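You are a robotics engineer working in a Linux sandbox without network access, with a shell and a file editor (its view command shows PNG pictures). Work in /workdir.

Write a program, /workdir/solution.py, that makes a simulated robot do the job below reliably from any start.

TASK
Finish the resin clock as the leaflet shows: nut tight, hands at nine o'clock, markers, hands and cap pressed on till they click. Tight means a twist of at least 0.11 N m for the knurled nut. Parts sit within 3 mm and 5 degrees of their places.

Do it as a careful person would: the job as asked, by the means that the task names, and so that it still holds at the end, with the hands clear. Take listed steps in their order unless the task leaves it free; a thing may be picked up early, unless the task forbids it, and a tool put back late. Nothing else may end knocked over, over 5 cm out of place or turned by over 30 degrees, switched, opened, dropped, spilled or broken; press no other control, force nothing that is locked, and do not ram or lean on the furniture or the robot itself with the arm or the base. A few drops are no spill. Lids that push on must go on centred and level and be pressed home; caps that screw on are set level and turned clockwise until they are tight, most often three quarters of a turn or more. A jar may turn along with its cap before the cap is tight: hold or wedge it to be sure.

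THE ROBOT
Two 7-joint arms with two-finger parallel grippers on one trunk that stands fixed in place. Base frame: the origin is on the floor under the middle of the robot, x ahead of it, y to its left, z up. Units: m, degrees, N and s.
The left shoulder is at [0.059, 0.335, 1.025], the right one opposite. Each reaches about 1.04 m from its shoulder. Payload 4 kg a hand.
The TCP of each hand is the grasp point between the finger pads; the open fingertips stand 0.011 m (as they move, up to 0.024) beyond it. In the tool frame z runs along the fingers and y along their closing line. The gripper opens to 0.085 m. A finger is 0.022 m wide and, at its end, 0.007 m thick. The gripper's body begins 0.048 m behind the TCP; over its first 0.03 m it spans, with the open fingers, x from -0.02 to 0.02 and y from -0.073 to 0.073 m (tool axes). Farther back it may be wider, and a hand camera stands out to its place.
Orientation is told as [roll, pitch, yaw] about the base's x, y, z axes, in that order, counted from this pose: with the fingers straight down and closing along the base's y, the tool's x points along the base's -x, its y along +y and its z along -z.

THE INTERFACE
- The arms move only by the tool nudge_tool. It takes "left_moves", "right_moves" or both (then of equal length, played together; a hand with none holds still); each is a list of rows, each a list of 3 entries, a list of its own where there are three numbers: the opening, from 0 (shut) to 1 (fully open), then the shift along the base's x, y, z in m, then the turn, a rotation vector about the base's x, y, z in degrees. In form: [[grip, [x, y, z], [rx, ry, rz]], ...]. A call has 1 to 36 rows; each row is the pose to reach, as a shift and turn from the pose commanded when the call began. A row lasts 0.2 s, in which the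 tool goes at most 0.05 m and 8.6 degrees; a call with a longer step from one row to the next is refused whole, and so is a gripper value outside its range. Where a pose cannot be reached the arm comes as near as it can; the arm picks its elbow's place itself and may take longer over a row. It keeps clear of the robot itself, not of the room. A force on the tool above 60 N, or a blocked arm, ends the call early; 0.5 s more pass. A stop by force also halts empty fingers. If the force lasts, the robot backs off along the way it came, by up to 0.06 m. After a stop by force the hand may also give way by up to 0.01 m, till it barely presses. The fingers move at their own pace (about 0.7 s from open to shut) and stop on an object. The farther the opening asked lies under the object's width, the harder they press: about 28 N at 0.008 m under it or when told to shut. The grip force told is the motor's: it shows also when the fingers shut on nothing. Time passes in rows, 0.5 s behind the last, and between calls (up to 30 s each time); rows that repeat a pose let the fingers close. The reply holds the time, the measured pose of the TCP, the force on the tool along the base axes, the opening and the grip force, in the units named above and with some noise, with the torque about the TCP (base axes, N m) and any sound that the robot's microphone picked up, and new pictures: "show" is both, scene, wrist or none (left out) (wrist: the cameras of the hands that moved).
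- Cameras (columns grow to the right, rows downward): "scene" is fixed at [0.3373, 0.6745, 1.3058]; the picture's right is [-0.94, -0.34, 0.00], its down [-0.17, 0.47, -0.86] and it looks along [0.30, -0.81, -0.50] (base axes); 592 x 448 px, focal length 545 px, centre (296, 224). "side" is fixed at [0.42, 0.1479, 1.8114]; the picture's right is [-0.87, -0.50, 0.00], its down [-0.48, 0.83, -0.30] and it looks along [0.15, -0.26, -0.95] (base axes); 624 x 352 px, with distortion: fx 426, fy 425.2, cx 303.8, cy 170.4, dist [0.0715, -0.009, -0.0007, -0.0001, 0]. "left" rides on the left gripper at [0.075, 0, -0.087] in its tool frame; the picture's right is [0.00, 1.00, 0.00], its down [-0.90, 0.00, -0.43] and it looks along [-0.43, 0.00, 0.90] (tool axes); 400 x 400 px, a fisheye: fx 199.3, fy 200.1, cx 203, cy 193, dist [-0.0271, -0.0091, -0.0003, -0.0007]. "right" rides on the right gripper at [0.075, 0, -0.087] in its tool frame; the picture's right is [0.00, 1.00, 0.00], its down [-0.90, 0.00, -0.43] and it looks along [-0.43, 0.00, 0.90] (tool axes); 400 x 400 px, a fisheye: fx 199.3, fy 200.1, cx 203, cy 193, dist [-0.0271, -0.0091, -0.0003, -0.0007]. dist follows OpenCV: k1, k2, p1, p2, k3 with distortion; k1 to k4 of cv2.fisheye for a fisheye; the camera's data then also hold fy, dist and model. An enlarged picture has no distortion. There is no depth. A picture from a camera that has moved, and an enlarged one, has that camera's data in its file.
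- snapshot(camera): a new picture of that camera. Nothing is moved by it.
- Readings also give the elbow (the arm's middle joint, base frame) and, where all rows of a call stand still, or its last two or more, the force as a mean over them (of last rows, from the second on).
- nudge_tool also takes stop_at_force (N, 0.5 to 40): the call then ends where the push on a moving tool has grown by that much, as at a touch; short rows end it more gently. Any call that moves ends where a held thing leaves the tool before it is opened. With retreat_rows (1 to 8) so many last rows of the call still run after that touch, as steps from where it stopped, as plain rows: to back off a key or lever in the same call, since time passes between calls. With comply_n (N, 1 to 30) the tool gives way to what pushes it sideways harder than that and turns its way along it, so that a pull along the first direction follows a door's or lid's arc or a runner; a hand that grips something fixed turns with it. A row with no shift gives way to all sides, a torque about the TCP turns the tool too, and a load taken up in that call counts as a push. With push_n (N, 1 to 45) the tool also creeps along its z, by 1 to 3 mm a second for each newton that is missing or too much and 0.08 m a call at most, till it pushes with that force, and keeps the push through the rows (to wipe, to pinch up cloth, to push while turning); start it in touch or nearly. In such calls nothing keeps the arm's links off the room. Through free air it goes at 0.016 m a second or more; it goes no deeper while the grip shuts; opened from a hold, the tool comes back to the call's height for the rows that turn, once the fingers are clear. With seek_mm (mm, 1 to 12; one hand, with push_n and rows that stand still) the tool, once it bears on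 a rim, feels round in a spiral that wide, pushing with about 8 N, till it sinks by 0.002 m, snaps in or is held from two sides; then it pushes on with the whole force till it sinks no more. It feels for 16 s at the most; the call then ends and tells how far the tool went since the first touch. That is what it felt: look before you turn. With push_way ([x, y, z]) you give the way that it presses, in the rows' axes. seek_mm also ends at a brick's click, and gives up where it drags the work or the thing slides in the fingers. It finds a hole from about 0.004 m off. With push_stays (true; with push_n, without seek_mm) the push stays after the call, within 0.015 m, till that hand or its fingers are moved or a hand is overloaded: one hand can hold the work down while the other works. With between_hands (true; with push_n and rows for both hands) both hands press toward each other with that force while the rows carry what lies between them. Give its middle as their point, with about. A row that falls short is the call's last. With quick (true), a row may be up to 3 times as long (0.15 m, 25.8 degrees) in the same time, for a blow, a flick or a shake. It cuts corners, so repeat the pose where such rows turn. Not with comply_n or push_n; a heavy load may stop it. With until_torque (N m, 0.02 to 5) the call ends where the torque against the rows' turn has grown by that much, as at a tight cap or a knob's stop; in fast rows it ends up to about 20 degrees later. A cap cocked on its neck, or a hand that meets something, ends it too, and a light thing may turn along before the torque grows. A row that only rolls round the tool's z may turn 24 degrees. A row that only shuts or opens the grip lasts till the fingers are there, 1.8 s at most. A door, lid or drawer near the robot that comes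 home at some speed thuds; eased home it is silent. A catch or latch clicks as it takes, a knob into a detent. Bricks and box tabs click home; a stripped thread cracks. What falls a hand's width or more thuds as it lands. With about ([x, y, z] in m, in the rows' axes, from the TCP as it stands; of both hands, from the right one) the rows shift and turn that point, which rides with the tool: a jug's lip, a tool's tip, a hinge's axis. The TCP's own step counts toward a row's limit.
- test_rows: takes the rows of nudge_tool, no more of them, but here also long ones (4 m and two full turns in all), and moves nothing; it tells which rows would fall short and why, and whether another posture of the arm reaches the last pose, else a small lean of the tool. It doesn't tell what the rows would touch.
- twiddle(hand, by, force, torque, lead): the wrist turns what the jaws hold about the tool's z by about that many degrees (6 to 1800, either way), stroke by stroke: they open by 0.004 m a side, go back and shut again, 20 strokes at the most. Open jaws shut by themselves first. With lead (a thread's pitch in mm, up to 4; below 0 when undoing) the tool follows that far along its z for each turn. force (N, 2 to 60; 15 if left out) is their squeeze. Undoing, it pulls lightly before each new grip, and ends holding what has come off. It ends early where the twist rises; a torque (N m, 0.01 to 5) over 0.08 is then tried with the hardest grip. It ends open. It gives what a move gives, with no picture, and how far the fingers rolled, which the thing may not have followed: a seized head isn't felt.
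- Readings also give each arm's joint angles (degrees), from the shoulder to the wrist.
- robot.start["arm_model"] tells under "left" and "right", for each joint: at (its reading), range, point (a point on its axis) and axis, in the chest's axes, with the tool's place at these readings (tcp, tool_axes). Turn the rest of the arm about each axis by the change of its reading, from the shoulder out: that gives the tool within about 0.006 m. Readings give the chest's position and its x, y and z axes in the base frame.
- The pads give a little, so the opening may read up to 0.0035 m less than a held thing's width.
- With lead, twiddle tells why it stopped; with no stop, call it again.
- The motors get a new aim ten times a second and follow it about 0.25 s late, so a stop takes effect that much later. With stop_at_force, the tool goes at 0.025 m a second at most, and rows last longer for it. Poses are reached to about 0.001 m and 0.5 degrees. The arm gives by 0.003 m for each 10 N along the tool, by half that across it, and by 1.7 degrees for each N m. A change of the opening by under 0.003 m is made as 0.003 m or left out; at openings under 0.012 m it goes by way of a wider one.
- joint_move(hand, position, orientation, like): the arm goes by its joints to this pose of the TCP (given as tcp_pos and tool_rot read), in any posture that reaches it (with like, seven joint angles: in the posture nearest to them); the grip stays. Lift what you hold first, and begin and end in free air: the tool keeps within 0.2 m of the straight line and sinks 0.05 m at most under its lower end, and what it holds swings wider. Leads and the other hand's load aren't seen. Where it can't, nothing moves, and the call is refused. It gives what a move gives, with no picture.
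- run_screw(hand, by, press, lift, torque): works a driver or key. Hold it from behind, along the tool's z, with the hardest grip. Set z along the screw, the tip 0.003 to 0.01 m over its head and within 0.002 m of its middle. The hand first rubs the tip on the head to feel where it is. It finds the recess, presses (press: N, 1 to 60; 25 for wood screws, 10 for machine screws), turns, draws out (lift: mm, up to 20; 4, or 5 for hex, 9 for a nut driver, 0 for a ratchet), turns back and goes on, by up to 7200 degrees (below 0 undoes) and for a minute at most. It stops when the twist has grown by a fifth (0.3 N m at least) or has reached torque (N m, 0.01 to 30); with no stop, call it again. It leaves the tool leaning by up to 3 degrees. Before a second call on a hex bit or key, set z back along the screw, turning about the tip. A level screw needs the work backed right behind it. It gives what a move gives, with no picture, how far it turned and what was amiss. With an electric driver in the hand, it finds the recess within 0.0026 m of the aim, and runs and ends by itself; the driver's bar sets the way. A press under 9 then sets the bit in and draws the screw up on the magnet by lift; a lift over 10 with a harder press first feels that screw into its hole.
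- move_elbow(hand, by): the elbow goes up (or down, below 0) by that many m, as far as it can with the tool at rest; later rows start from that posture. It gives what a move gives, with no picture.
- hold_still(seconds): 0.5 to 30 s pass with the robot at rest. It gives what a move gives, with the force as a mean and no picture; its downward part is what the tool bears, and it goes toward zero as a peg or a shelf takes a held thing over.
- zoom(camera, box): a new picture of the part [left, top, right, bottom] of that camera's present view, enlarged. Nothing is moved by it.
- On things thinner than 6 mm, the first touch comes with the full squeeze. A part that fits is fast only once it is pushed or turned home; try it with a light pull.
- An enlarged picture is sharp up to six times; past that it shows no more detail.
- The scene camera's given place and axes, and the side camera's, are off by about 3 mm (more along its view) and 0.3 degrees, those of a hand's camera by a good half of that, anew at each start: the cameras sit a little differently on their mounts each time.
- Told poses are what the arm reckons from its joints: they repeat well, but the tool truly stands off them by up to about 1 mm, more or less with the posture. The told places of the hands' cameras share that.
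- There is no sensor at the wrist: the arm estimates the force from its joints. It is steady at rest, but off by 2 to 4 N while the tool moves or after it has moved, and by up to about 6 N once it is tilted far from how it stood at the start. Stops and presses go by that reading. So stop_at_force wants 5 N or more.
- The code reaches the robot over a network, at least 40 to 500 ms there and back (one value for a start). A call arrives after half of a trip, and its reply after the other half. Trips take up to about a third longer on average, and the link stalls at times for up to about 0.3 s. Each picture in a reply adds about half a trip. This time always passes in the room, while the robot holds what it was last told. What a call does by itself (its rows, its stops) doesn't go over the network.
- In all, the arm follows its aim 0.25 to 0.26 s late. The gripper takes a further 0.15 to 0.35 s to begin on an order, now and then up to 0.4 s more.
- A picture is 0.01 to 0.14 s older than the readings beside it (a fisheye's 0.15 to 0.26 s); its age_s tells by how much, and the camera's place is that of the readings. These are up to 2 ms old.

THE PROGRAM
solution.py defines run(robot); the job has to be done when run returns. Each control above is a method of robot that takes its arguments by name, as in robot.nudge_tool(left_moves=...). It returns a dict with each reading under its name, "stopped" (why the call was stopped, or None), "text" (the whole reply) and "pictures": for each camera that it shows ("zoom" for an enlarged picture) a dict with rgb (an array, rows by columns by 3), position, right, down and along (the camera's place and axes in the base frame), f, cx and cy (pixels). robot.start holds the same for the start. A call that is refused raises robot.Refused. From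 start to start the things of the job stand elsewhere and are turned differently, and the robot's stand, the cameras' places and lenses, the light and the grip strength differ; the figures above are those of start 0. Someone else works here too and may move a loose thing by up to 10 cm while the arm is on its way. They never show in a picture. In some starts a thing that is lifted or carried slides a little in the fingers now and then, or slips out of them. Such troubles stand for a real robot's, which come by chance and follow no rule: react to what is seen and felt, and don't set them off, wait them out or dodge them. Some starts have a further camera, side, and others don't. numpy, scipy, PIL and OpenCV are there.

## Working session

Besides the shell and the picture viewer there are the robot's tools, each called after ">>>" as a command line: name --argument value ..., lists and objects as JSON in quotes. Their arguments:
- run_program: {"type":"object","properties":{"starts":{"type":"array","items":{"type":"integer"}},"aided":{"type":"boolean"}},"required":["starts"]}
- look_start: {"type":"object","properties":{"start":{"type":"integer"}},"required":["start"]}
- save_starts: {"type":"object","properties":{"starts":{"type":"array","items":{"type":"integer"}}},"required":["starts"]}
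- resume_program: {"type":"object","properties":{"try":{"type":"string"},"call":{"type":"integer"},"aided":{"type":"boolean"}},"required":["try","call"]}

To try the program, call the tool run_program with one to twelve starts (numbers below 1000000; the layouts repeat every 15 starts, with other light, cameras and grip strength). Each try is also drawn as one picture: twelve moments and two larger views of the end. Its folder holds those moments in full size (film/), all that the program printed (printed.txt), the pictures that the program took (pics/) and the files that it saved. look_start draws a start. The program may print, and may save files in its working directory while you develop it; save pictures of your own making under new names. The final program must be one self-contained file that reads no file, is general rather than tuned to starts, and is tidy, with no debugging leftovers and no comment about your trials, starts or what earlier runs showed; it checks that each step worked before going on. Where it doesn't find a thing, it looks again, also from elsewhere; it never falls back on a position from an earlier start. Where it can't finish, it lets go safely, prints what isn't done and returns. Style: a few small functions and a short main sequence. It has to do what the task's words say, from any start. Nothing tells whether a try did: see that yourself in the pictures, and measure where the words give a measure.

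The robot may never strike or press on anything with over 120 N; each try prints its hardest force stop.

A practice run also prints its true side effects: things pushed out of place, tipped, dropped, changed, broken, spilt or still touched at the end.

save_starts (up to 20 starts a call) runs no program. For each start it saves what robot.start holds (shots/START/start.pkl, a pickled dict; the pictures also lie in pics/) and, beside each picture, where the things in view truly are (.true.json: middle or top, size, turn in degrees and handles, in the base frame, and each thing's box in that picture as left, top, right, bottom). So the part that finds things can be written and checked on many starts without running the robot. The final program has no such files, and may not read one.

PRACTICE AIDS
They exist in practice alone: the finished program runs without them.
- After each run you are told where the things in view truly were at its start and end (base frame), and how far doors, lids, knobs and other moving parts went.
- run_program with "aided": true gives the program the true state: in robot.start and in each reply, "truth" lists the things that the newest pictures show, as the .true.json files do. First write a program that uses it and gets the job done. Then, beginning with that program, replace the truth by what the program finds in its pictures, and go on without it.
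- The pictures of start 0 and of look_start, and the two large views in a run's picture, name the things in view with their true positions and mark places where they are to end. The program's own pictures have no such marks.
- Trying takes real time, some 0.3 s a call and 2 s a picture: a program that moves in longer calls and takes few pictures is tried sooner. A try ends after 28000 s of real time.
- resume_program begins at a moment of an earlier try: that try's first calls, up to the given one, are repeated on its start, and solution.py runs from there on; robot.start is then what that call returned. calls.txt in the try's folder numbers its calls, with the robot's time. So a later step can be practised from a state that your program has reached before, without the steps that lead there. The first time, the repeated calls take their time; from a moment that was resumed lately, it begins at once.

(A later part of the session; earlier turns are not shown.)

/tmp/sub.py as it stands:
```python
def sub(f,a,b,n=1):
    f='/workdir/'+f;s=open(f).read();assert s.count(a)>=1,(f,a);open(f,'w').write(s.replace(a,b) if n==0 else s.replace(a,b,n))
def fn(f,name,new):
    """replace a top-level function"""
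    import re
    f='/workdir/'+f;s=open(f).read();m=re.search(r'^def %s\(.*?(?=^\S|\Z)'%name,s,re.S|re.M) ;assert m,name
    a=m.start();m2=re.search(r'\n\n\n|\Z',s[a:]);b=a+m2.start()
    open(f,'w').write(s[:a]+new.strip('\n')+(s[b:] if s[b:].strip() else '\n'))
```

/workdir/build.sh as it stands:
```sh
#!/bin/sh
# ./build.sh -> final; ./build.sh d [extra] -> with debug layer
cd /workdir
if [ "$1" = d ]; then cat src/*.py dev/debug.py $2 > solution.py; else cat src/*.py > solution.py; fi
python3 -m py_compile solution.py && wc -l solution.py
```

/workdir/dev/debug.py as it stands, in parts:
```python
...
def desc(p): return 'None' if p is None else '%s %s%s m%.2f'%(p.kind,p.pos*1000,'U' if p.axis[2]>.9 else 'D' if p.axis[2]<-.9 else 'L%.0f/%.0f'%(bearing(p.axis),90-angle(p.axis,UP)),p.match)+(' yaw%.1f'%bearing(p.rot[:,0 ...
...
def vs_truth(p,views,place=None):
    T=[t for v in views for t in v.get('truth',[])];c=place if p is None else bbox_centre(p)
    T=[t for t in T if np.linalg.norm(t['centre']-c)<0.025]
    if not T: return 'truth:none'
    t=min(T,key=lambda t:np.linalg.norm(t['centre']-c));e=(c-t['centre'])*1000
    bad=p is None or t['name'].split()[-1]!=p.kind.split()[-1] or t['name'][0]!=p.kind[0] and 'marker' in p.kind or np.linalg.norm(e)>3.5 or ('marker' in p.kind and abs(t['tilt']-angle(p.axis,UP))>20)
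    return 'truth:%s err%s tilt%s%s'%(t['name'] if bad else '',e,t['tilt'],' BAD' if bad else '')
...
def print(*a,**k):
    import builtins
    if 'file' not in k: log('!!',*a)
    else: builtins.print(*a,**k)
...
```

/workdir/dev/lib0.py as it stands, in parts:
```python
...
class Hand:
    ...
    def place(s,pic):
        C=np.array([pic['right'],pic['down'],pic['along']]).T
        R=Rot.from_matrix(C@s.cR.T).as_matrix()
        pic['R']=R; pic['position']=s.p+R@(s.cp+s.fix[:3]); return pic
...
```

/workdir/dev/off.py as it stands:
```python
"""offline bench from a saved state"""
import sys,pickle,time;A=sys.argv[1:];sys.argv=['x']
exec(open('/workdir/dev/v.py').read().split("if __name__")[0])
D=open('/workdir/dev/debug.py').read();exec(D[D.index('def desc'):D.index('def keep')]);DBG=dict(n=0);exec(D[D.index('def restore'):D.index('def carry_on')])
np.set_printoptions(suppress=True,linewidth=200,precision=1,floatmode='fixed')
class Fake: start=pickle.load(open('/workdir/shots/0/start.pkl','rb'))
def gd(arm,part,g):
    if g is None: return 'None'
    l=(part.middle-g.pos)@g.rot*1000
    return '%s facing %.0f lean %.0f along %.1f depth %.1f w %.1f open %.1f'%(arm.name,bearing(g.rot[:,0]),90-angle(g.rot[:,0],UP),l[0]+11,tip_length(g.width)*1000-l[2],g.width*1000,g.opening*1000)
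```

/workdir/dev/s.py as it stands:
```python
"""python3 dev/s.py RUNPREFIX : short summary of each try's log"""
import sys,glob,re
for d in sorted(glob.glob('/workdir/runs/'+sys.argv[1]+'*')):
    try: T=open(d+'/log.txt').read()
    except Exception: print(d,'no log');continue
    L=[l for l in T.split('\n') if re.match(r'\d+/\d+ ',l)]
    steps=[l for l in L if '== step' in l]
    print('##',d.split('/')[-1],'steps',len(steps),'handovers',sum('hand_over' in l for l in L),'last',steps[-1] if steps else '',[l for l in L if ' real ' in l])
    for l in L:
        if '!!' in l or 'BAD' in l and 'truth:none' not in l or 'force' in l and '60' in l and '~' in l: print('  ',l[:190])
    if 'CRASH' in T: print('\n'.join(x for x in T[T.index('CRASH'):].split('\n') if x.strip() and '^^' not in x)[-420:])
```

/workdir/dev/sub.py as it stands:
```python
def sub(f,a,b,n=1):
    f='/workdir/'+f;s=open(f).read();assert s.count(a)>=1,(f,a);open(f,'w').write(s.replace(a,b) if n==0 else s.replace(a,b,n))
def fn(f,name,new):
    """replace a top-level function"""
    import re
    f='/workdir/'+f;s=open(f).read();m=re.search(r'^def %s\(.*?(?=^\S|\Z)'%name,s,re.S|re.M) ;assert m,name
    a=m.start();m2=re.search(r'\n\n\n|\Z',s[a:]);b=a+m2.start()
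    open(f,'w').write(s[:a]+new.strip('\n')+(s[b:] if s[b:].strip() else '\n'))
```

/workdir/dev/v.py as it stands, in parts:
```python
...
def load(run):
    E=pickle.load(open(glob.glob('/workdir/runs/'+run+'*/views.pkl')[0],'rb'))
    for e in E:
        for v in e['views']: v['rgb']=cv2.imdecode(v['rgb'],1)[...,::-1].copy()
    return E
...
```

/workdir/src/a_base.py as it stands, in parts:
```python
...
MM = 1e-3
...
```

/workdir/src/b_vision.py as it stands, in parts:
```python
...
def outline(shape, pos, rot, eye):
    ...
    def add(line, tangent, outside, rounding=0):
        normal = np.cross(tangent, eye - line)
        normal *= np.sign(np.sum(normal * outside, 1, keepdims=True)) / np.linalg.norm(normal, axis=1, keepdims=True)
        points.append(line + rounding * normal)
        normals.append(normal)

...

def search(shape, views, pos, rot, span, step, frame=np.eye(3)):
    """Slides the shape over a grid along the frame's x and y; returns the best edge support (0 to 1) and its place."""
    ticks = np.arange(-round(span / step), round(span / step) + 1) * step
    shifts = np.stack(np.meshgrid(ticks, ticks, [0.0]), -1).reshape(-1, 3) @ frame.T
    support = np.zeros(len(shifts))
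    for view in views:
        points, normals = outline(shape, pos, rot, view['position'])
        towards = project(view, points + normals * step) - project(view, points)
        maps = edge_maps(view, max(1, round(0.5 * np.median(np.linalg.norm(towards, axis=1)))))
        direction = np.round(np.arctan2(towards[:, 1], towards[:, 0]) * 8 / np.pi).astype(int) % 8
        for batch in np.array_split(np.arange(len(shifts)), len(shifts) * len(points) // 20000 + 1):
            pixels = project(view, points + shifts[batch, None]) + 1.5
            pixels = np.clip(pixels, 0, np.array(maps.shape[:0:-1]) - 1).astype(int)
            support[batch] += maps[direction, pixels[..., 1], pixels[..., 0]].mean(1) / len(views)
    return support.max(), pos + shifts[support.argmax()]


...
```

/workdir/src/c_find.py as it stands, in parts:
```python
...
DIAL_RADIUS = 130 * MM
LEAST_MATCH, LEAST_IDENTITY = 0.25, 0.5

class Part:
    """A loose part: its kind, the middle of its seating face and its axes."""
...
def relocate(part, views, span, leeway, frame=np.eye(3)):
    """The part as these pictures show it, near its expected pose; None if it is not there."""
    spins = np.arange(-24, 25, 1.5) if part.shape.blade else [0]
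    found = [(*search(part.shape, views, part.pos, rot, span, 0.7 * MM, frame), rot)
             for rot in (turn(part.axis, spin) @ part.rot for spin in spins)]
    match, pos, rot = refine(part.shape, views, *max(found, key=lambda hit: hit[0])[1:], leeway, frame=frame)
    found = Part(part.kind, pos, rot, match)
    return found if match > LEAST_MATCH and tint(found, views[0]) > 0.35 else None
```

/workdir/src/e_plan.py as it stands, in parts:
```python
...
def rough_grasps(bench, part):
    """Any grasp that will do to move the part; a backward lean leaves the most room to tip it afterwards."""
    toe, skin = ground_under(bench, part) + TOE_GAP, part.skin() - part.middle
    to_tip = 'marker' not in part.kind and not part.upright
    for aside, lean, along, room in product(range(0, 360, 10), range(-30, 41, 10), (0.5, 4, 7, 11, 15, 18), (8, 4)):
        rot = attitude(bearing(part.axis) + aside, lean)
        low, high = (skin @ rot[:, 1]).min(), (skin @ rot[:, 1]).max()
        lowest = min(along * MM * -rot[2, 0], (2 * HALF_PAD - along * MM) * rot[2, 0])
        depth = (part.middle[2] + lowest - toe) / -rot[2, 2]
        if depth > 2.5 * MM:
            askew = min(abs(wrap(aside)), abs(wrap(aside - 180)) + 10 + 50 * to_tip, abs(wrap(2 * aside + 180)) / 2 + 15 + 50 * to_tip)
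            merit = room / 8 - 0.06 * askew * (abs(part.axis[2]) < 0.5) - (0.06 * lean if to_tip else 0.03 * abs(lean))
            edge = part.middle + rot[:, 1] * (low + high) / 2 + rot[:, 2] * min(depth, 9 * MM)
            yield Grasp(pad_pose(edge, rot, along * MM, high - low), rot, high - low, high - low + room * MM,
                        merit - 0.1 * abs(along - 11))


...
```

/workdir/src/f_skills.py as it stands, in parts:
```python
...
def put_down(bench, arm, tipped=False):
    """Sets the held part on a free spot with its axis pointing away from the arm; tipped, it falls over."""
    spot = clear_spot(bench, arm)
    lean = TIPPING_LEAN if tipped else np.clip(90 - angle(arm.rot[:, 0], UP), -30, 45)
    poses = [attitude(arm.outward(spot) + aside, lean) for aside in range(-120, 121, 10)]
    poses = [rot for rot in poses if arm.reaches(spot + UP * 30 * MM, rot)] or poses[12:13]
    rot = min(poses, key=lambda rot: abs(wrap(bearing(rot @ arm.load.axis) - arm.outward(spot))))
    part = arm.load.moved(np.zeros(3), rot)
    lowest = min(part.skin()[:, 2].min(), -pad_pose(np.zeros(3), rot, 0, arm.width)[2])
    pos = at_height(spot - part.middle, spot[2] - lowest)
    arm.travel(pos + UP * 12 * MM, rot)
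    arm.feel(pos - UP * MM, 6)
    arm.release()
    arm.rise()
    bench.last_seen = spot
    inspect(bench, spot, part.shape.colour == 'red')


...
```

>>> run_program --starts '[15,18,19,21]' --aided true

```text
start 15: the program ran to its end; ended at 764 s after 289 calls; force stops 0; side effects: none; picture: runs/026_start15/film.png
truly, at the start (base frame, m): centre disc middle [0.785, 0.08, 0.762], turned -90.0 degrees; brass washer middle [0.785, 0.15, 0.761], turned -90.0 degrees; brass marker middle [0.626, -0.579, 0.75], turned 168.0 degrees; brass marker middle [0.599, -0.509, 0.762], turned -171.0 degrees; brass marker middle [0.527, -0.411, 0.75], turned 78.0 degrees; brass marker middle [0.603, -0.321, 0.762], turned 97.0 degrees; white marker middle [0.695, 0.075, 0.765], turned -90.0 degrees; white marker middle [0.695, 0.125, 0.765], turned -90.0 degrees; white marker middle [0.741, 0.158, 0.759], turned 72.0 degrees; white marker middle [0.664, 0.213, 0.759], turned 54.0 degrees; white marker middle [0.557, 0.07, 0.759], turned 84.0 degrees; white marker middle [0.555, 0.103, 0.759], turned -16.0 degrees; white marker middle [0.606, 0.18, 0.759], turned 42.0 degrees; white marker middle [0.59, 0.243, 0.759], turned 70.0 degrees; knurled nut middle [0.769, 0.28, 0.75], turned -3.0 degrees; hour hand middle [0.705, -0.374, 0.763], turned 90.0 degrees
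truly, at the end (base frame, m): centre disc middle [0.729, -0.13, 0.776], turned -107.0 degrees; brass washer middle [0.729, -0.129, 0.78], turned -108.0 degrees; brass marker middle [0.626, -0.579, 0.75], turned 168.0 degrees; brass marker middle [0.599, -0.509, 0.762], turned -171.0 degrees; brass marker middle [0.527, -0.411, 0.75], turned 78.0 degrees; brass marker middle [0.603, -0.321, 0.762], turned 97.0 degrees; white marker middle [0.695, 0.075, 0.765], turned -90.0 degrees; white marker middle [0.695, 0.125, 0.765], turned -90.0 degrees; white marker middle [0.741, 0.158, 0.759], turned 72.0 degrees; white marker middle [0.664, 0.213, 0.759], turned 54.0 degrees; white marker middle [0.557, 0.07, 0.759], turned 89.0 degrees; white marker middle [0.555, 0.103, 0.759], turned -16.0 degrees; white marker middle [0.607, 0.18, 0.759], turned 42.0 degrees; white marker middle [0.59, 0.243, 0.759], turned 70.0 degrees; knurled nut middle [0.729, -0.129, 0.785], turned -39.0 degrees; hour hand middle [0.705, -0.374, 0.763], turned 90.0 degrees

start 18: the program ran to its end; ended at 679 s after 271 calls; force stops 0; side effects: none; picture: runs/026_start18/film.png
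truly, at the start (base frame, m): centre disc middle [0.785, 0.23, 0.762], turned -90.0 degrees; brass washer middle [0.785, 0.3, 0.761], turned -90.0 degrees; brass marker middle [0.655, -0.402, 0.75], turned -29.0 degrees; brass marker middle [0.589, -0.351, 0.762], turned -151.0 degrees; brass marker middle [0.601, -0.237, 0.762], turned 92.0 degrees; brass marker middle [0.574, -0.148, 0.762], turned -21.0 degrees; white marker middle [0.695, 0.225, 0.765], turned -90.0 degrees; white marker middle [0.695, 0.275, 0.765], turned -90.0 degrees; white marker middle [0.737, 0.294, 0.759], turned -168.0 degrees; white marker middle [0.654, 0.431, 0.747], turned 46.0 degrees; white marker middle [0.536, 0.235, 0.749], turned 99.0 degrees; white marker middle [0.591, 0.258, 0.759], turned -52.0 degrees; white marker middle [0.564, 0.302, 0.759], turned -54.0 degrees; white marker middle [0.606, 0.398, 0.759], turned -102.0 degrees; knurled nut middle [0.789, 0.443, 0.744], turned 14.0 degrees; hour hand middle [0.705, -0.224, 0.763], turned 90.0 degrees
truly, at the end (base frame, m): centre disc middle [0.731, 0.02, 0.776], turned -90.0 degrees; brass washer middle [0.731, 0.02, 0.78], turned -110.0 degrees; brass marker middle [0.655, -0.402, 0.75], turned -29.0 degrees; brass marker middle [0.589, -0.351, 0.762], turned -151.0 degrees; brass marker middle [0.601, -0.237, 0.762], turned 92.0 degrees; brass marker middle [0.574, -0.148, 0.762], turned -21.0 degrees; white marker middle [0.695, 0.225, 0.765], turned -90.0 degrees; white marker middle [0.695, 0.275, 0.765], turned -90.0 degrees; white marker middle [0.738, 0.291, 0.759], turned -84.0 degrees; white marker middle [0.654, 0.431, 0.747], turned 46.0 degrees; white marker middle [0.536, 0.235, 0.749], turned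 99.0 degrees; white marker middle [0.593, 0.26, 0.759], turned 30.0 degrees; white marker middle [0.566, 0.304, 0.759], turned 28.0 degrees; white marker middle [0.609, 0.398, 0.759], turned -20.0 degrees; knurled nut middle [0.73, 0.02, 0.785], turned 141.0 degrees; hour hand middle [0.705, -0.224, 0.763], turned 90.0 degrees

start 19: the program ran to its end; ended at 963 s after 404 calls; force stops 0; side effects: none; picture: runs/026_start19/film.png
truly, at the start (base frame, m): centre disc middle [0.785, 0.13, 0.762], turned -90.0 degrees; brass washer middle [0.785, 0.2, 0.761], turned -90.0 degrees; brass marker middle [0.533, -0.396, 0.75], turned 91.0 degrees; brass marker middle [0.582, -0.363, 0.762], turned -108.0 degrees; brass marker middle [0.568, -0.306, 0.762], turned -17.0 degrees; brass marker middle [0.655, -0.256, 0.762], turned 67.0 degrees; white marker middle [0.695, 0.125, 0.765], turned -90.0 degrees; white marker middle [0.721, 0.171, 0.759], turned -63.0 degrees; white marker middle [0.695, 0.225, 0.765], turned -90.0 degrees; white marker middle [0.725, 0.278, 0.759], turned 57.0 degrees; white marker middle [0.665, 0.091, 0.759], turned 31.0 degrees; white marker middle [0.542, 0.137, 0.749], turned -69.0 degrees; white marker middle [0.584, 0.204, 0.759], turned 8.0 degrees; white marker middle [0.598, 0.241, 0.759], turned -22.0 degrees; knurled nut middle [0.785, 0.265, 0.756], turned -90.0 degrees; hour hand middle [0.705, -0.324, 0.763], turned 90.0 degrees
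truly, at the end (base frame, m): centre disc middle [0.73, -0.08, 0.776], turned -104.0 degrees; brass washer middle [0.729, -0.08, 0.78], turned -107.0 degrees; brass marker middle [0.533, -0.396, 0.75], turned 91.0 degrees; brass marker middle [0.582, -0.363, 0.762], turned -108.0 degrees; brass marker middle [0.568, -0.306, 0.762], turned -17.0 degrees; brass marker middle [0.655, -0.256, 0.762], turned 67.0 degrees; white marker middle [0.695, 0.125, 0.765], turned -90.0 degrees; white marker middle [0.721, 0.171, 0.759], turned -62.0 degrees; white marker middle [0.695, 0.225, 0.765], turned -90.0 degrees; white marker middle [0.726, 0.278, 0.759], turned 57.0 degrees; white marker middle [0.665, 0.091, 0.759], turned 31.0 degrees; white marker middle [0.542, 0.137, 0.749], turned -69.0 degrees; white marker middle [0.584, 0.204, 0.759], turned 8.0 degrees; white marker middle [0.598, 0.241, 0.759], turned -22.0 degrees; knurled nut middle [0.73, -0.08, 0.785], turned -137.0 degrees; hour hand middle [0.73, -0.058, 0.793], turned -92.0 degrees

start 21: the program ran to its end; ended at 904 s after 419 calls; force stops 0; side effects: none; picture: runs/026_start21/film.png
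truly, at the start (base frame, m): centre disc middle [0.785, 0.03, 0.762], turned -90.0 degrees; brass washer middle [0.785, 0.1, 0.761], turned -90.0 degrees; brass marker middle [0.56, -0.548, 0.762], turned -132.0 degrees; brass marker middle [0.573, -0.503, 0.762], turned 175.0 degrees; brass marker middle [0.557, -0.431, 0.762], turned -110.0 degrees; brass marker middle [0.568, -0.309, 0.762], turned 61.0 degrees; white marker middle [0.695, 0.025, 0.765], turned -90.0 degrees; white marker middle [0.673, 0.063, 0.759], turned 98.0 degrees; white marker middle [0.665, 0.122, 0.759], turned -61.0 degrees; white marker middle [0.695, 0.175, 0.765], turned -90.0 degrees; white marker middle [0.535, -0.044, 0.749], turned -102.0 degrees; white marker middle [0.656, 0.04, 0.759], turned -69.0 degrees; white marker middle [0.604, 0.113, 0.759], turned -94.0 degrees; white marker middle [0.58, 0.203, 0.759], turned 100.0 degrees; knurled nut middle [0.757, 0.196, 0.756], turned -159.0 degrees; hour hand middle [0.705, -0.424, 0.763], turned 90.0 degrees
truly, at the end (base frame, m): centre disc middle [0.785, 0.03, 0.762], turned -90.0 degrees; brass washer middle [0.785, 0.1, 0.761], turned -90.0 degrees; brass marker middle [0.56, -0.548, 0.762], turned -132.0 degrees; brass marker middle [0.573, -0.503, 0.762], turned 175.0 degrees; brass marker middle [0.557, -0.431, 0.762], turned -110.0 degrees; brass marker middle [0.568, -0.309, 0.762], turned 61.0 degrees; white marker middle [0.637, -0.126, 0.776], turned -102.0 degrees; white marker middle [0.784, -0.274, 0.775], turned 139.0 degrees; white marker middle [0.665, 0.122, 0.759], turned -61.0 degrees; white marker middle [0.676, -0.086, 0.776], turned -110.0 degrees; white marker middle [0.535, -0.044, 0.749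], turned -102.0 degrees; white marker middle [0.784, -0.086, 0.776], turned 92.0 degrees; white marker middle [0.604, 0.113, 0.759], turned -94.0 degrees; white marker middle [0.58, 0.203, 0.759], turned 100.0 degrees; knurled nut middle [0.757, 0.196, 0.756], turned -159.0 degrees; hour hand middle [0.705, -0.424, 0.763], turned 90.0 degrees
```

```bash
cd /workdir; python3 dev/s.py 026; for s in 15 18; do sed -n '/== step nut/,$p' runs/026_start$s/log.txt | cut -c1-190; done
```

```text
## 026_start15 steps 3 handovers 1 last 206/400 == step nut 1 ['289/764 real 760 s, cpu 71, rss 319']
## 026_start18 steps 3 handovers 1 last 206/359 == step nut 1 ['271/678 real 674 s, cpu 64, rss 322']
## 026_start19 steps 6 handovers 0 last 306/781 == step cap 1 ['404/963 real 903 s, cpu 77, rss 322']
   306/781   relocate minute hand [729.8 -79.7 797.0]U m0.68 yaw-1.3 shift [-0.4 -0.2  0.0] turn 0.0 truth:knurled nut err[-0.2  0.3 15.5] tilt0 BAD
   326/820 !! cap: the cap has moved; trying again
## 026_start21 steps 4 handovers 3 last 360/775 == step white marker 4 ['419/904 real 811 s, cpu 113, rss 319']
   264/558 !! white marker: the white marker has moved; trying again
   298/637   relocate white marker [ 653.0 -182.1  836.5]L88/46 m0.33 shift [-6.6 -2.6  2.5] turn 2.0 truth:white marker err[-7.0 -7.0  8.6] tilt105 BAD
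   301/644 !! white marker: the fingers hold 0 mm instead of 14; trying again
206/400 == step nut 1
207/402 pick left nut [768.8 283.4 749.4]L-93/-0 m0.74 twist -88 lean -20 open 28 rough
210/408   relocate nut [769.1 283.8 749.3]L-92/-0 m0.53 shift [ 0.3  0.4 -0.0] turn 0.2 truth: err[-0.1 -0.2 -0.7] tilt90
213/414   take left off [ 0.6 -0.3 -0.1] w20.9 F [-1.2  1.1 -0.8]
215/418     ~ nudge_tool left hand out of reach, approached as far as the arm can: row 3 (row 3: joint 4 at its end (1 is at the shoulder); short by 0.023 m and 0.0 degrees)
215/418 put_down left tip True
225/440 identify [579.8 139.8] nut [578.3 139.2 751.7]U m0.73 truth: err[-0.7  0.2 -0.3] tilt180
225/440 pick left nut [578.3 139.2 751.7]U m0.73 twist 0 lean 21 open 30 
228/447   relocate nut [578.1 139.4 751.8]U m0.77 shift [-0.2  0.2  0.1] turn 0.0 truth: err[-0.9  0.4 -0.2] tilt180
231/454   take left off [0.2 0.7 0.3] w20.9 F [ 0.2 -0.8  0.6]
236/461   seat [ 730.0 -129.7  773.5] shift [ 0.2  0.4 -0.0] m0.71
237/461   relocate nut [725.2 -94.8 819.0]U m0.71 shift [ 0.4 -0.3  0.2] turn 0.1 truth: err[0.2 0.2 0.0] tilt179
241/471   mate tries 1 at [ 0.2 -0.6  7.0] lean 21
242/473 hand_over from left load axis [-0.4  0.0  0.9]
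248/488   relocate nut [ 659.7 -129.6  995.8]L-87/-1 m0.72 shift [ 0.2 -0.1  0.6] turn 3.2 truth: err[-0.1 -0.6 -0.3] tilt90
251/495   take right off [ 0.2 -0.5  0.6] w20.0 F [-0.2  0.3  1.1]
258/513   seat [ 729.1 -129.5  773.5] shift [-0.6  0.7 -0.0] m0.74
259/513   relocate nut [ 700.2 -111.7  817.9]U m0.75 shift [0.8 0.2 0.2] turn 1.8 truth: err[ 0.1  0.2 -0.1] tilt4
263/523   mate tries 1 at [ 0.2  0.2 13.3] lean 16
267/529   relocate nut [ 729.0 -129.6  786.7]U m0.62 shift [-0.4 -0.2  0.3] turn 0.0 truth: err[-0.0  0.4 -0.3] tilt0
269/594     ~ twiddle fingers rolled: 890.0 | strokes: 6
272/663     ~ twiddle fingers rolled: 890.0 | strokes: 6
275/714     ~ twiddle fingers rolled: 400.0 | strokes: 5 | stopped: the twist at the wrist rose to the torque asked for
277/728     ~ twiddle fingers rolled: 17.0 | strokes: 2 | stopped: the twist at the wrist rose to the torque asked for
279/743     ~ twiddle fingers rolled: 17.0 | strokes: 2 | stopped: the twist at the wrist rose to the torque asked for
285/754   press 0 excess 0.2 
288/758 dial now [ 728.3 -130.0  773.5] yaw -1.5
289/764 real 760 s, cpu 71, rss 319
206/359 == step nut 1
207/361 pick left nut [789.3 443.3 741.0]U m0.78 twist 50 lean 15 open 30 
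210/366   relocate nut [789.2 443.1 741.0]U m0.66 shift [-0.1 -0.2  0.0] turn 0.0 truth: err[0.2 0.1 1.0] tilt180
213/372   take left off [ 0.6 -0.5  0.3] w20.4 F [-1.1  1.0  0.0]
218/381   seat [730.7  20.1 774.1] shift [ 0.5  0.5 -0.0] m0.75
219/381   relocate nut [720.0  52.3 819.1]U m0.78 shift [ 0.7 -0.3  0.1] turn 0.8 truth: err[0.0 0.3 1.1] tilt180
223/390   mate tries 1 at [0.7 0.2 7.5] lean 16
224/392 hand_over from left load axis [-0.3  0.0  1.0]
230/407   relocate nut [659.4  20.6 964.2]L-88/-1 m0.72 shift [-0.9 -0.1 -0.9] turn 2.5 truth: err[-0.4  0.6 -0.9] tilt90
233/413   take right off [ 0.7 -0.7 -0.6] w20.7 F [-0.5 -1.1  1.0]
240/431   seat [730.0  19.9 774.2] shift [-0.2  0.3 -0.0] m0.67
241/431   relocate nut [696.9  32.0 819.7]U m0.77 shift [0.3 0.1 0.2] turn 1.1 truth: err[-0.1 -0.1 -0.3] tilt3
245/439   mate tries 1 at [ 0.1  0.1 12.6] lean 16
251/452   relocate nut [730.2  19.8 787.4]U m0.65 shift [ 0.1 -0.1  0.2] turn 0.0 truth: err[ 0.2 -0.2  0.4] tilt0
253/516     ~ twiddle fingers rolled: 880.0 | strokes: 6
255/584     ~ twiddle fingers rolled: 880.0 | strokes: 6
257/630     ~ twiddle fingers rolled: 430.0 | strokes: 5 | stopped: the twist at the wrist rose to the torque asked for
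259/645     ~ twiddle fingers rolled: 2.0 | strokes: 2 | stopped: the twist at the wrist rose to the torque asked for
261/659     ~ twiddle fingers rolled: 11.0 | strokes: 2 | stopped: the twist at the wrist rose to the torque asked for
267/669   press 0 excess 0.3 
270/673 dial now [730.2  20.6 774.2] yaw -2.3
271/678 real 674 s, cpu 64, rss 322
```

```bash
cd /workdir && sed -n '/== step cap/,$p' runs/026_start19/log.txt | cut -c1-170;  sed -n '/== step white marker 3/,$p' runs/026_start21/log.txt | cut -c1-170; head -1 runs/026_start21/log.txt; grep -h "height err" runs/026*/log.txt | sed 's/.*mount//'
```

```text
306/781 == step cap 1
306/781 pick right cap [ 880.9 -285.5  747.3]L-7/-0 m0.65 twist -1 lean 30 open 24 rough
309/786   relocate cap [ 880.8 -290.2  747.3]L-5/-0 m0.64 shift [-0.1 -4.7 -0.0] turn 2.3 truth:none
312/793   take right off [ 0.2  0.1 -0.6] w14.0 F [-3.0  0.3 -0.7]
314/797 put_down right tip False
323/812 identify [ 589.3 -259.0] cap [ 585.8 -259.5  759.4]L9/2 m0.65 truth:none
323/812 pick right cap [ 585.8 -259.5  759.4]L9/2 m0.65 twist 1 lean -30 open 22 rough
326/820   relocate None shift None turn 0.0 truth:none
326/820 !! cap: the cap has moved; trying again
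331/828 identify [ 655.1 -255.8] brass marker [ 655.1 -256.0  760.2]U m0.80 truth: err[0.1 0.0 0.2] tilt0
335/836 identify [ 568.1 -306.0] brass marker [ 568.2 -305.9  760.0]U m0.81 truth: err[0.2 0.1 0.0] tilt0
339/843 identify [ 582.0 -362.8] brass marker [ 582.0 -363.0  760.1]U m0.80 truth: err[0.0 0.0 0.1] tilt0
339/843 take_stock 0.09 missing ['cap']
345/853 identify [ 609.8 -206.5] cap [ 605.8 -208.7  759.8]L29/-0 m0.71 truth:none
345/853 stock done; missing []
345/853 pick right cap [ 605.8 -208.7  759.8]L29/-0 m0.71 twist 16 lean -30 open 22 rough
346/858     ~ nudge_tool right hand out of reach, approached as far as the arm can: row 9 (row 9: joint 6 at its end (1 is at the shoulder); short by 0.006 m and 2.0 degr
347/860     ~ nudge_tool right hand out of reach, approached as far as the arm can: row 1 (row 1: joint 6 at its end (1 is at the shoulder); short by 0.019 m and 2.0 degr
348/860   relocate cap [ 606.4 -208.4  759.7]L28/-0 m0.90 shift [ 0.6  0.2 -0.1] turn 1.0 truth:none
351/867   take right off [0.4 0.0 0.0] w13.5 F [-1.3 -0.6  0.0]
353/870     ~ nudge_tool right hand out of reach, approached as far as the arm can: row 2 (row 2: joint 6 at its end (1 is at the shoulder); short by 0.024 m and 0.0 degr
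353/870 put_down right tip True
363/889 identify [ 589.3 -239.0] cap [ 588.8 -239.0  752.8]U m0.83 truth:none
363/889 pick right cap [ 588.8 -239.0  752.8]U m0.83 twist 0 lean 15 open 24 
366/895   relocate cap [ 588.6 -239.1  752.8]U m0.89 shift [-0.2 -0.1  0.0] turn 0.0 truth:none
369/902   take right off [0.4 0.5 0.1] w14.0 F [-1.5  1.5  1.0]
377/916   gauge [-0.0 -0.0 -0.7]
381/921   seat [729.6 -79.8 774.0] shift [ 0.2 -0.8  0.0] m0.79
382/921   relocate cap [697.3 -63.9 818.0]U m0.77 shift [-0.1 -0.1 -0.1] turn 0.4 truth:none
394/942     ~ nudge_tool heard: snap
394/942   mate tries 3 at [-0.2 -0.1 30.8] lean 15
403/959   press 26 excess 0.0 clicked
404/963 real 903 s, cpu 77, rss 322
220/456 == step white marker 3
221/457 drag white marker [674.2  63.1 758.2]L-173/-0 m0.70 way 120
230/482 identify [662.2 119.6] white marker [666.3 123.5 758.2]L-137/-1 m0.76 truth: err[ 0.1  0.4 -0.8] tilt92
234/491 identify [659.5  41.8] white marker [654.3  40.1 758.3]L20/-1 m0.73 truth: err[-0.1  0.6 -0.7] tilt92
238/500 identify [600.5 112.9] white marker [606.1 114.0 758.2]L-169/-1 m0.70 truth: err[ 0.5  0.7 -0.8] tilt92
238/500 take_stock 0.09 missing ['white marker']
244/512 identify [669.7  70.4] white marker [672.4  69.9 758.2]L-171/-1 m0.73 truth: err[-0.2  0.6 -0.9] tilt92
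244/512 stock done; missing []
244/512 pick left white marker [654.3  40.1 758.3]L20/-1 m0.73 twist 36 lean 0 open 20 rough
247/523   relocate white marker [654.2  39.8 758.3]L18/-1 m0.91 shift [-0.2 -0.2  0.1] turn 1.8 truth: err[-0.3  0.3 -0.7] tilt92
250/531   take left off [ 0.0 -0.0  0.1] w13.7 F [-0.7  0.9  0.1]
252/535 put_down left tip False
261/551 identify [579.9  60.4] white marker [575.5  62.5 758.4]L-27/-1 m0.74 truth: err[ 0.0  0.8 -0.7] tilt92
261/551 pick left white marker [575.5  62.5 758.4]L-27/-1 m0.74 twist 1 lean 0 open 16 
264/558   relocate None shift None turn 0.0 truth:none
264/558 !! white marker: the white marker has moved; trying again
269/567 identify [662.3 119.7] white marker [666.4 123.3 758.1]L-137/-1 m0.76 truth: err[ 0.2  0.2 -0.9] tilt92
273/575 identify [600.7 113.0] white marker [606.0 113.8 758.2]L-169/-1 m0.72 truth: err[ 0.4  0.5 -0.8] tilt92
277/583 identify [667.0  69.0] white marker [672.7  73.0 757.8]L-168/-1 m0.73 truth: err[ 0.1  0.7 -1.2] tilt92
277/583 take_stock 0.09 missing ['white marker']
284/600 identify [604.5 -16.5] white marker [600.8 -11.2 758.7]L-70/-1 m0.72 truth: err[-0.7  0.3 -0.3] tilt92
284/600 stock done; missing []
284/600 pick right white marker [600.8 -11.2 758.7]L-70/-1 m0.72 twist -102 lean 0 open 16 
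287/610   relocate white marker [601.0 -11.0 758.7]L-72/-1 m0.85 shift [ 0.2  0.1 -0.0] turn 1.5 truth: err[-0.5  0.4 -0.3] tilt92
290/617   take right off [ 0.4 -0.4  0.4] w6.1 F [ 0.6 -0.7 -0.9]
292/621 hand_over from right load axis [ 1.0 -0.0  0.0]
298/637   relocate white marker [ 653.0 -182.1  836.5]L88/46 m0.33 shift [-6.6 -2.6  2.5] turn 2.0 truth:white marker err[-7.0 -7.0  8.6] tilt105 BAD
301/644   take left off [ 0.6 -7.1 -0.4] w0.0 F [ 0.2  9.9 -4.1]
301/644 !! white marker: the fingers hold 0 mm instead of 14; trying again
304/652 put_down right tip False
313/672 identify [ 579.9 -259.6] white marker [ 573.4 -262.8  758.8]L17/-1 m0.74 truth: err[-0.1 -0.3 -0.2] tilt92
317/680 identify [ 567.4 -309.0] brass marker [ 567.6 -308.9  759.8]U m0.77 truth: err[-0.3  0.1 -0.2] tilt0
321/689 identify [ 578.6 -261.2] white marker [ 573.5 -262.9  758.6]L17/-1 m0.74 truth: err[ 0.0 -0.4 -0.4] tilt92
321/689 pick right white marker [ 573.5 -262.9  758.6]L17/-1 m0.74 twist 10 lean 0 open 16 
324/696   relocate white marker [ 573.4 -262.9  758.6]L18/-1 m0.89 shift [-0.1 -0.0  0.0] turn 0.0 truth: err[-0.0 -0.4 -0.4] tilt92
327/703   take right off [0.2 0.4 0.0] w6.1 F [ 0.9 -1.5  0.0]
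329/706 hand_over from right load axis [ 1.0 -0.0  0.0]
334/719   relocate white marker [ 660.8 -179.8  832.4]L91/45 m0.93 shift [ 1.1  0.4 -0.3] turn 0.7 truth: err[ 0.8  0.4 -1.5] tilt46
337/727   take left off [0.5 0.5 0.1] w13.7 F [ 0.4  4.9 -2.6]
343/741   seat [784.1 -86.1 773.4] shift [0.1 0.1 0.0] m0.87
347/750   gauge [ 0.0 -0.0  1.0]
347/750   relocate white marker [764.8 -75.8 797.4]U m0.71 shift [-0.1  0.0 -0.0] turn 0.1 truth: err[-0.2  0.2 -0.9] tilt1
351/757   mate tries 1 at [0.8 0.4 5.0] lean 24
358/772     ~ nudge_tool heard: snap
360/775   press 26 excess -0.3 clicked
360/775 == step white marker 4
361/777 pick left white marker [672.7  73.0 757.8]L-168/-1 m0.73 twist 35 lean 0 open 22 rough
364/782   relocate white marker [672.4  72.8 757.9]L-169/-1 m0.77 shift [-0.3 -0.3  0.1] turn 0.5 truth: err[-0.2  0.5 -1.2] tilt92
367/789   take left off [ 0.2  0.2 -0.2] w13.7 F [0.6 1.3 0.6]
369/793 put_down left tip False
378/814 identify [579.9  60.4] white marker [579.6  66.7 758.0]L-87/-0 m0.77 truth: err[ 0.7  0.0 -1.0] tilt92
378/814 pick left white marker [579.6  66.7 758.0]L-87/-0 m0.77 twist -61 lean 0 open 16 
381/822   relocate white marker [579.5  67.0 758.0]L-87/-0 m0.87 shift [-0.1  0.3 -0.0] turn 0.4 truth: err[ 0.6  0.4 -1.0] tilt92
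384/830   take left off [-0.2 -0.3  0.6] w5.5 F [-0.1  2.3 -0.3]
386/834 hand_over from left load axis [ 1.0 -0.0  0.0]
391/843   relocate white marker [ 659.4 -178.9  834.1]L-92/45 m0.93 shift [-1.0  0.7  0.9] turn 1.5 truth: err[-0.6  1.0 -0.8] tilt45
394/850   take right off [ 0.4 -0.1  0.3] w13.7 F [ 0.1 -1.9  0.7]
400/864   seat [ 783.4 -273.6  773.4] shift [-0.3 -0.4  0.0] m0.72
404/873   gauge [-0.0 -0.0 -0.2]
404/873   relocate white marker [ 761.2 -275.7  796.1]U m0.73 shift [-0.2 -0.5  0.1] turn 1.5 truth: err[-0.9 -0.7 -1.3] tilt1
408/881   mate tries 1 at [ 0.3 -0.7  4.7] lean 12
415/895     ~ nudge_tool heard: snap
417/899   press 26 excess -0.7 clicked
419/904 real 811 s, cpu 113, rss 319
0/0 /workdir/runs/026_start21
 [array([ 0.3, -1.4,  1.0]), array([ 1.0, -2.0,  0.8])] height err -0.1
 [array([-0.5,  0.9,  2.4]), array([ 0.6, -1.2, -0.8])] height err 0.5
 [array([-0.9, -0.6, -0.3]), array([0.5, 1.2, 0.2])] height err -0.1
 [array([-3.0, -0.8,  6.3]), array([1.8, 0.3, 0.3])] height err -0.1
```

```bash
cd /workdir && grep "identify.*white" runs/026_start18/log.txt | cut -c1-120; python3 dev/v.py 300 5 026_start19 309 348 381 382 026_start21 298 334 264 026_start15 210 248 026_start19 306; grep -h "relocate" runs/02[256]*/log.txt | grep -o " m0\.[0-9]*" | sort | uniq -c | awk '{printf "%s:%s ",$2,$1}'
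```

```text
89/145 identify [695.8 274.6] white marker [695.5 275.0 764.9]U m0.88 truth: err[0.5 0.0 1.6] tilt0
93/153 identify [695.8 224.6] white marker [695.6 225.3 764.5]U m0.89 truth: err[0.6 0.3 1.2] tilt0
105/176 identify [736.2 291.6] white marker [739.6 292.0 759.4]L-168/-1 m0.73 truth: err[-0.0  0.6  0.4] tilt92
109/184 identify [569.2 302.6] white marker [566.2 305.1 759.2]L-57/-0 m0.76 truth: err[ 1.1 -0.3  0.2] tilt92
113/192 identify [597.2 256.6] white marker [593.0 261.1 759.7]L-55/-0 m0.71 truth: err[ 0.9 -0.2  0.6] tilt92
117/199 identify [535.9 235.3] white marker [536.3 235.3 751.2]D m0.69 truth: err[0.3 0.3 0.6] tilt180
121/205 identify [610.2 396.6] white marker [609.8 399.1 759.6]L-105/-1 m0.78 truth: err[ 0.4 -0.5  0.5] tilt92
125/213 identify [659.5 428.7] white marker [653.9 431.8 747.9]L-43/0 m0.63 truth: err[ 1.1 -0.3  0.9] tilt92
m0.33:1 m0.46:1 m0.47:1 m0.48:1 m0.50:2 m0.53:1 m0.56:1 m0.57:2 m0.58:3 m0.60:5 m0.61:2 m0.62:7 m0.63:5 m0.64:9 m0.65:14 m0.66:10 m0.67:7 m0.68:14 m0.69:9 m0.70:8 m0.71:11 m0.72:9 m0.73:10 m0.74:6 m0.75:16 m0.76:9 m0.77:15 m0.78:11 m0.79:5 m0.80:1 m0.81:7 m0.82:6 m0.83:4 m0.84:2 m0.85:7 m0.86:4 m0.87:7 m0.88:9 m0.89:17 m0.90:9 m0.91:10 m0.92:11 m0.93:8 m0.94:4 m0.95:6 m0.96:8 m0.97:3 m0.98:2 m0.99:1 
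```

View /workdir/pics/a.png

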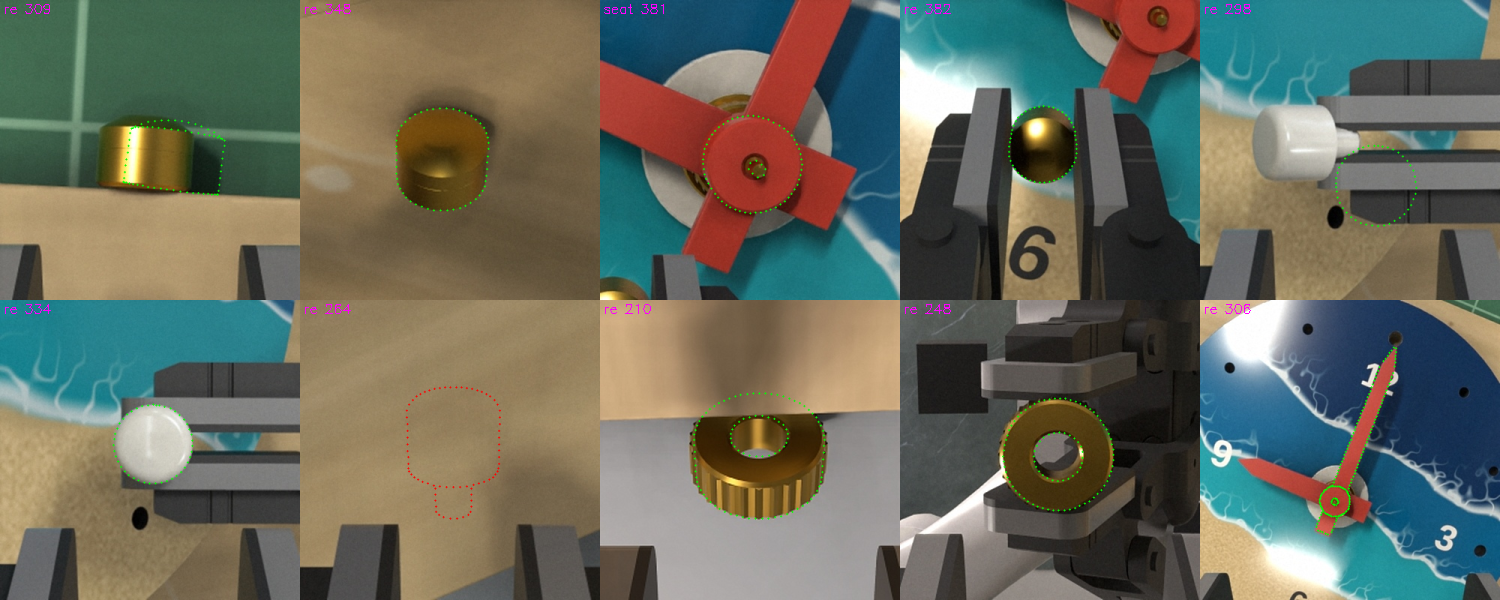

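```bash
cd /workdir && cat > /tmp/ed.py <<'EOF'
exec(open('/workdir/dev/sub.py').read())
sub('src/b_vision.py','''def search(shape, views, pos, rot, span, step, frame=np.eye(3)):
    """Slides the shape over a grid along the frame's x and y; returns the best edge support (0 to 1) and its place."""''',
'''def search(shape, views, pos, rot, span, step, frame=np.eye(3), trust=0.0):
    """Slides the shape over a grid along the frame's x and y; returns the best edge support (0 to 1) and its place.

    Places at the end of the span lose `trust` of their support.
    """''')
sub('src/b_vision.py',"    support = np.zeros(len(shifts))\n","    support = -trust * np.linalg.norm(shifts, axis=1) / span\n")
sub('src/c_find.py',"span, 0.7 * MM, frame), rot)","span, 0.7 * MM, frame, 0.15), rot)")
sub('src/c_find.py',"LEAST_MATCH, LEAST_IDENTITY = 0.25, 0.5","LEAST_MATCH, LEAST_IDENTITY = 0.4, 0.5")
sub('src/e_plan.py',"range(-30, 41, 10)","range(-20, 41, 10)")
sub('src/f_skills.py',"UP), -30, 45)","UP), -20, 45)")
EOF
python3 /tmp/ed.py; cat > dev/rel.py <<'EOF'
"""offline relocate test: differences to the kept results"""
exec(open('/workdir/dev/off.py').read())
for d in [d for a in A for d in sorted(glob.glob('/workdir/runs/'+a+'*')) if glob.glob(d+'/views.pkl')]:
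    for e in load(d.split('/')[-1]):
        if e['tag']=='re':
            p=relocate(Part(*e['prior']),e['views'],e['span'],e['leeway'],e['frame']);o=e['part'] and Part(*e['part'])
            if (p is None)!=(o is None) or p and np.linalg.norm(p.pos-o.pos)>0.0008: print(d[-12:],e['n'],desc(p),'| was',desc(o),p and vs_truth(p,e['views']))
            e['views']=0
EOF
python3 dev/rel.py 026 025_start0 025_start1 025_start8 022_start7 | cut -c1-200; ./build.sh d
```

```text
/026_start19 309 cap [ 880.9 -286.1  747.3]L-3/-0 m0.64 | was cap [ 880.8 -290.2  747.3]L-5/-0 m0.00 truth:none
/026_start21 298 None | was white marker [ 653.0 -182.1  836.5]L88/46 m0.00 None
s/025_start8 787 cap [ 898.2 -309.5  746.1]L88/0 m0.47 | was cap [ 898.0 -311.1  746.2]L87/0 m0.00 truth:none
s/025_start8 804 cap [ 770.8 -287.5  757.9]L-92/-0 m0.52 | was cap [ 770.7 -286.1  757.9]L-87/-0 m0.00 truth:none
s/025_start8 825 cap [ 776.3 -286.7  758.5]L-100/-0 m0.51 | was cap [ 776.6 -285.3  758.5]L-97/-0 m0.00 truth:none
s/025_start8 859 cap [ 774.4 -287.2  757.9]L-97/-0 m0.57 | was cap [ 774.5 -285.8  757.9]L-92/-0 m0.00 truth:none
s/025_start8 876 cap [ 777.4 -293.2  758.0]L100/-0 m0.54 | was cap [ 777.4 -294.4  758.0]L96/-0 m0.00 truth:none
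s/025_start8 897 cap [ 776.0 -292.1  758.1]L90/-0 m0.50 | was cap [ 776.1 -293.3  758.1]L92/-0 m0.00 truth:none
s/025_start8 914 cap [ 776.4 -292.6  758.3]L95/-0 m0.45 | was cap [ 776.5 -293.7  758.3]L95/-0 m0.00 truth:none
s/025_start8 931 cap [ 776.3 -293.2  758.2]L93/-0 m0.44 | was cap [ 776.2 -294.1  758.2]L90/-0 m0.00 truth:none
s/025_start8 948 cap [ 776.5 -292.7  757.7]L90/-0 m0.53 | was cap [ 776.7 -294.0  757.7]L96/-0 m0.00 truth:none
s/025_start8 969 cap [ 775.9 -292.3  758.1]L92/-0 m0.49 | was cap [ 776.0 -293.7  758.1]L94/-0 m0.00 truth:none
1540 solution.py<string>:382: RuntimeWarning: invalid value encountered in divide
Traceback (most recent call last):
  File "/workdir/dev/rel.py", line 6, in <module>
    p=relocate(Part(*e['prior']),e['views'],e['span'],e['leeway'],e['frame']);o=e['part'] and Part(*e['part'])
  File "<string>", line 654, in relocate
  File "<string>", line 407, in refine
  File "<string>", line 304, in outline
  File "<string>", line 277, in arc
ValueError: cannot convert float NaN to integer
```

```bash
cd /workdir && cat src/*.py | sed -n '378,384p'; cat > /tmp/t.py <<'EOF'
exec(open('/workdir/dev/off.py').read())
import warnings;warnings.simplefilter('error')
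for r in('025_start8','022_start7'):
  for e in load(r):
    if e['tag']=='re' and (r=='022_start7' or e['n']>969):
        try: relocate(Part(*e['prior']),e['views'],e['span'],e['leeway'],e['frame'])
        except Exception as x: print(r,e['n'],x,desc(Part(*e['prior'])),e['span'],e['leeway'],e['views'][0]['position'],e['views'][0]['f']);import traceback;traceback.print_exc()
EOF
python3 /tmp/t.py 2>&1 | tail -20
```

```text
    steps = np.linspace(-reach, reach, 41)
    pixels = project(view, points[:, None] + normals[:, None] * steps[:, None])
    profile = sample(tones(view), pixels)
    pitch = np.linalg.norm(pixels[:, -1] - pixels[:, 0], axis=1, keepdims=True) / 40
    slope, steps = np.linalg.norm(profile[:, 2:] - profile[:, :-2], axis=2) / (2 * pitch), steps[1:-1]
    best = (slope * np.exp(-(steps / reach) ** 2)).argmax(1)[:, None]
    peak = np.take_along_axis(slope, best, 1)
Exception ignored in: <_io.FileIO name='/workdir/runs/025_start8/views.pkl' mode='rb' closefd=True>
Traceback (most recent call last):
  File "<string>", line 5, in load
ResourceWarning: unclosed file <_io.BufferedReader name='/workdir/runs/025_start8/views.pkl'>
Exception ignored in: <_io.FileIO name='/workdir/runs/022_start7/views.pkl' mode='rb' closefd=True>
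Traceback (most recent call last):
  File "<string>", line 5, in load
ResourceWarning: unclosed file <_io.BufferedReader name='/workdir/runs/022_start7/views.pkl'>
Traceback (most recent call last):
  File "/tmp/t.py", line 6, in <module>
    try: relocate(Part(*e['prior']),e['views'],e['span'],e['leeway'],e['frame'])
         ~~~~~~~~^^^^^^^^^^^^^^^^^^^^^^^^^^^^^^^^^^^^^^^^^^^^^^^^^^^^^^^^^^^^^^^
  File "<string>", line 654, in relocate
  File "<string>", line 408, in refine
  File "<string>", line 382, in edge_offsets
RuntimeWarning: invalid value encountered in divide
022_start7 649 invalid value encountered in divide centre disc [ 727.8 -144.0  818.5]U m0.00 0.004 (2, 0.5, 0.3, 0.01, 2, 0.01) [ 0.7 -0.2  1.0] 811.0
```

```bash
cd /workdir && cat > /tmp/ed.py <<'EOF'
exec(open('/workdir/dev/sub.py').read())
sub('src/b_vision.py',"normal *= np.sign(np.sum(normal * outside, 1, keepdims=True)) / np.linalg.norm(normal, axis=1, keepdims=True)","normal /= np.copysign(np.linalg.norm(normal, axis=1, keepdims=True), np.sum(normal * outside, 1, keepdims=True))")
sub('src/b_vision.py',"axis=1, keepdims=True) / 40\n","axis=1, keepdims=True) / 40 + 1e-6\n")
EOF
python3 /tmp/ed.py; python3 /tmp/t.py 2>&1 | grep -v -i "resource\|ignored\|Traceback\|in load"; python3 dev/rel.py 022_start7 | cut -c1-200; ./build.sh d
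```

```text
1540 solution.py
```

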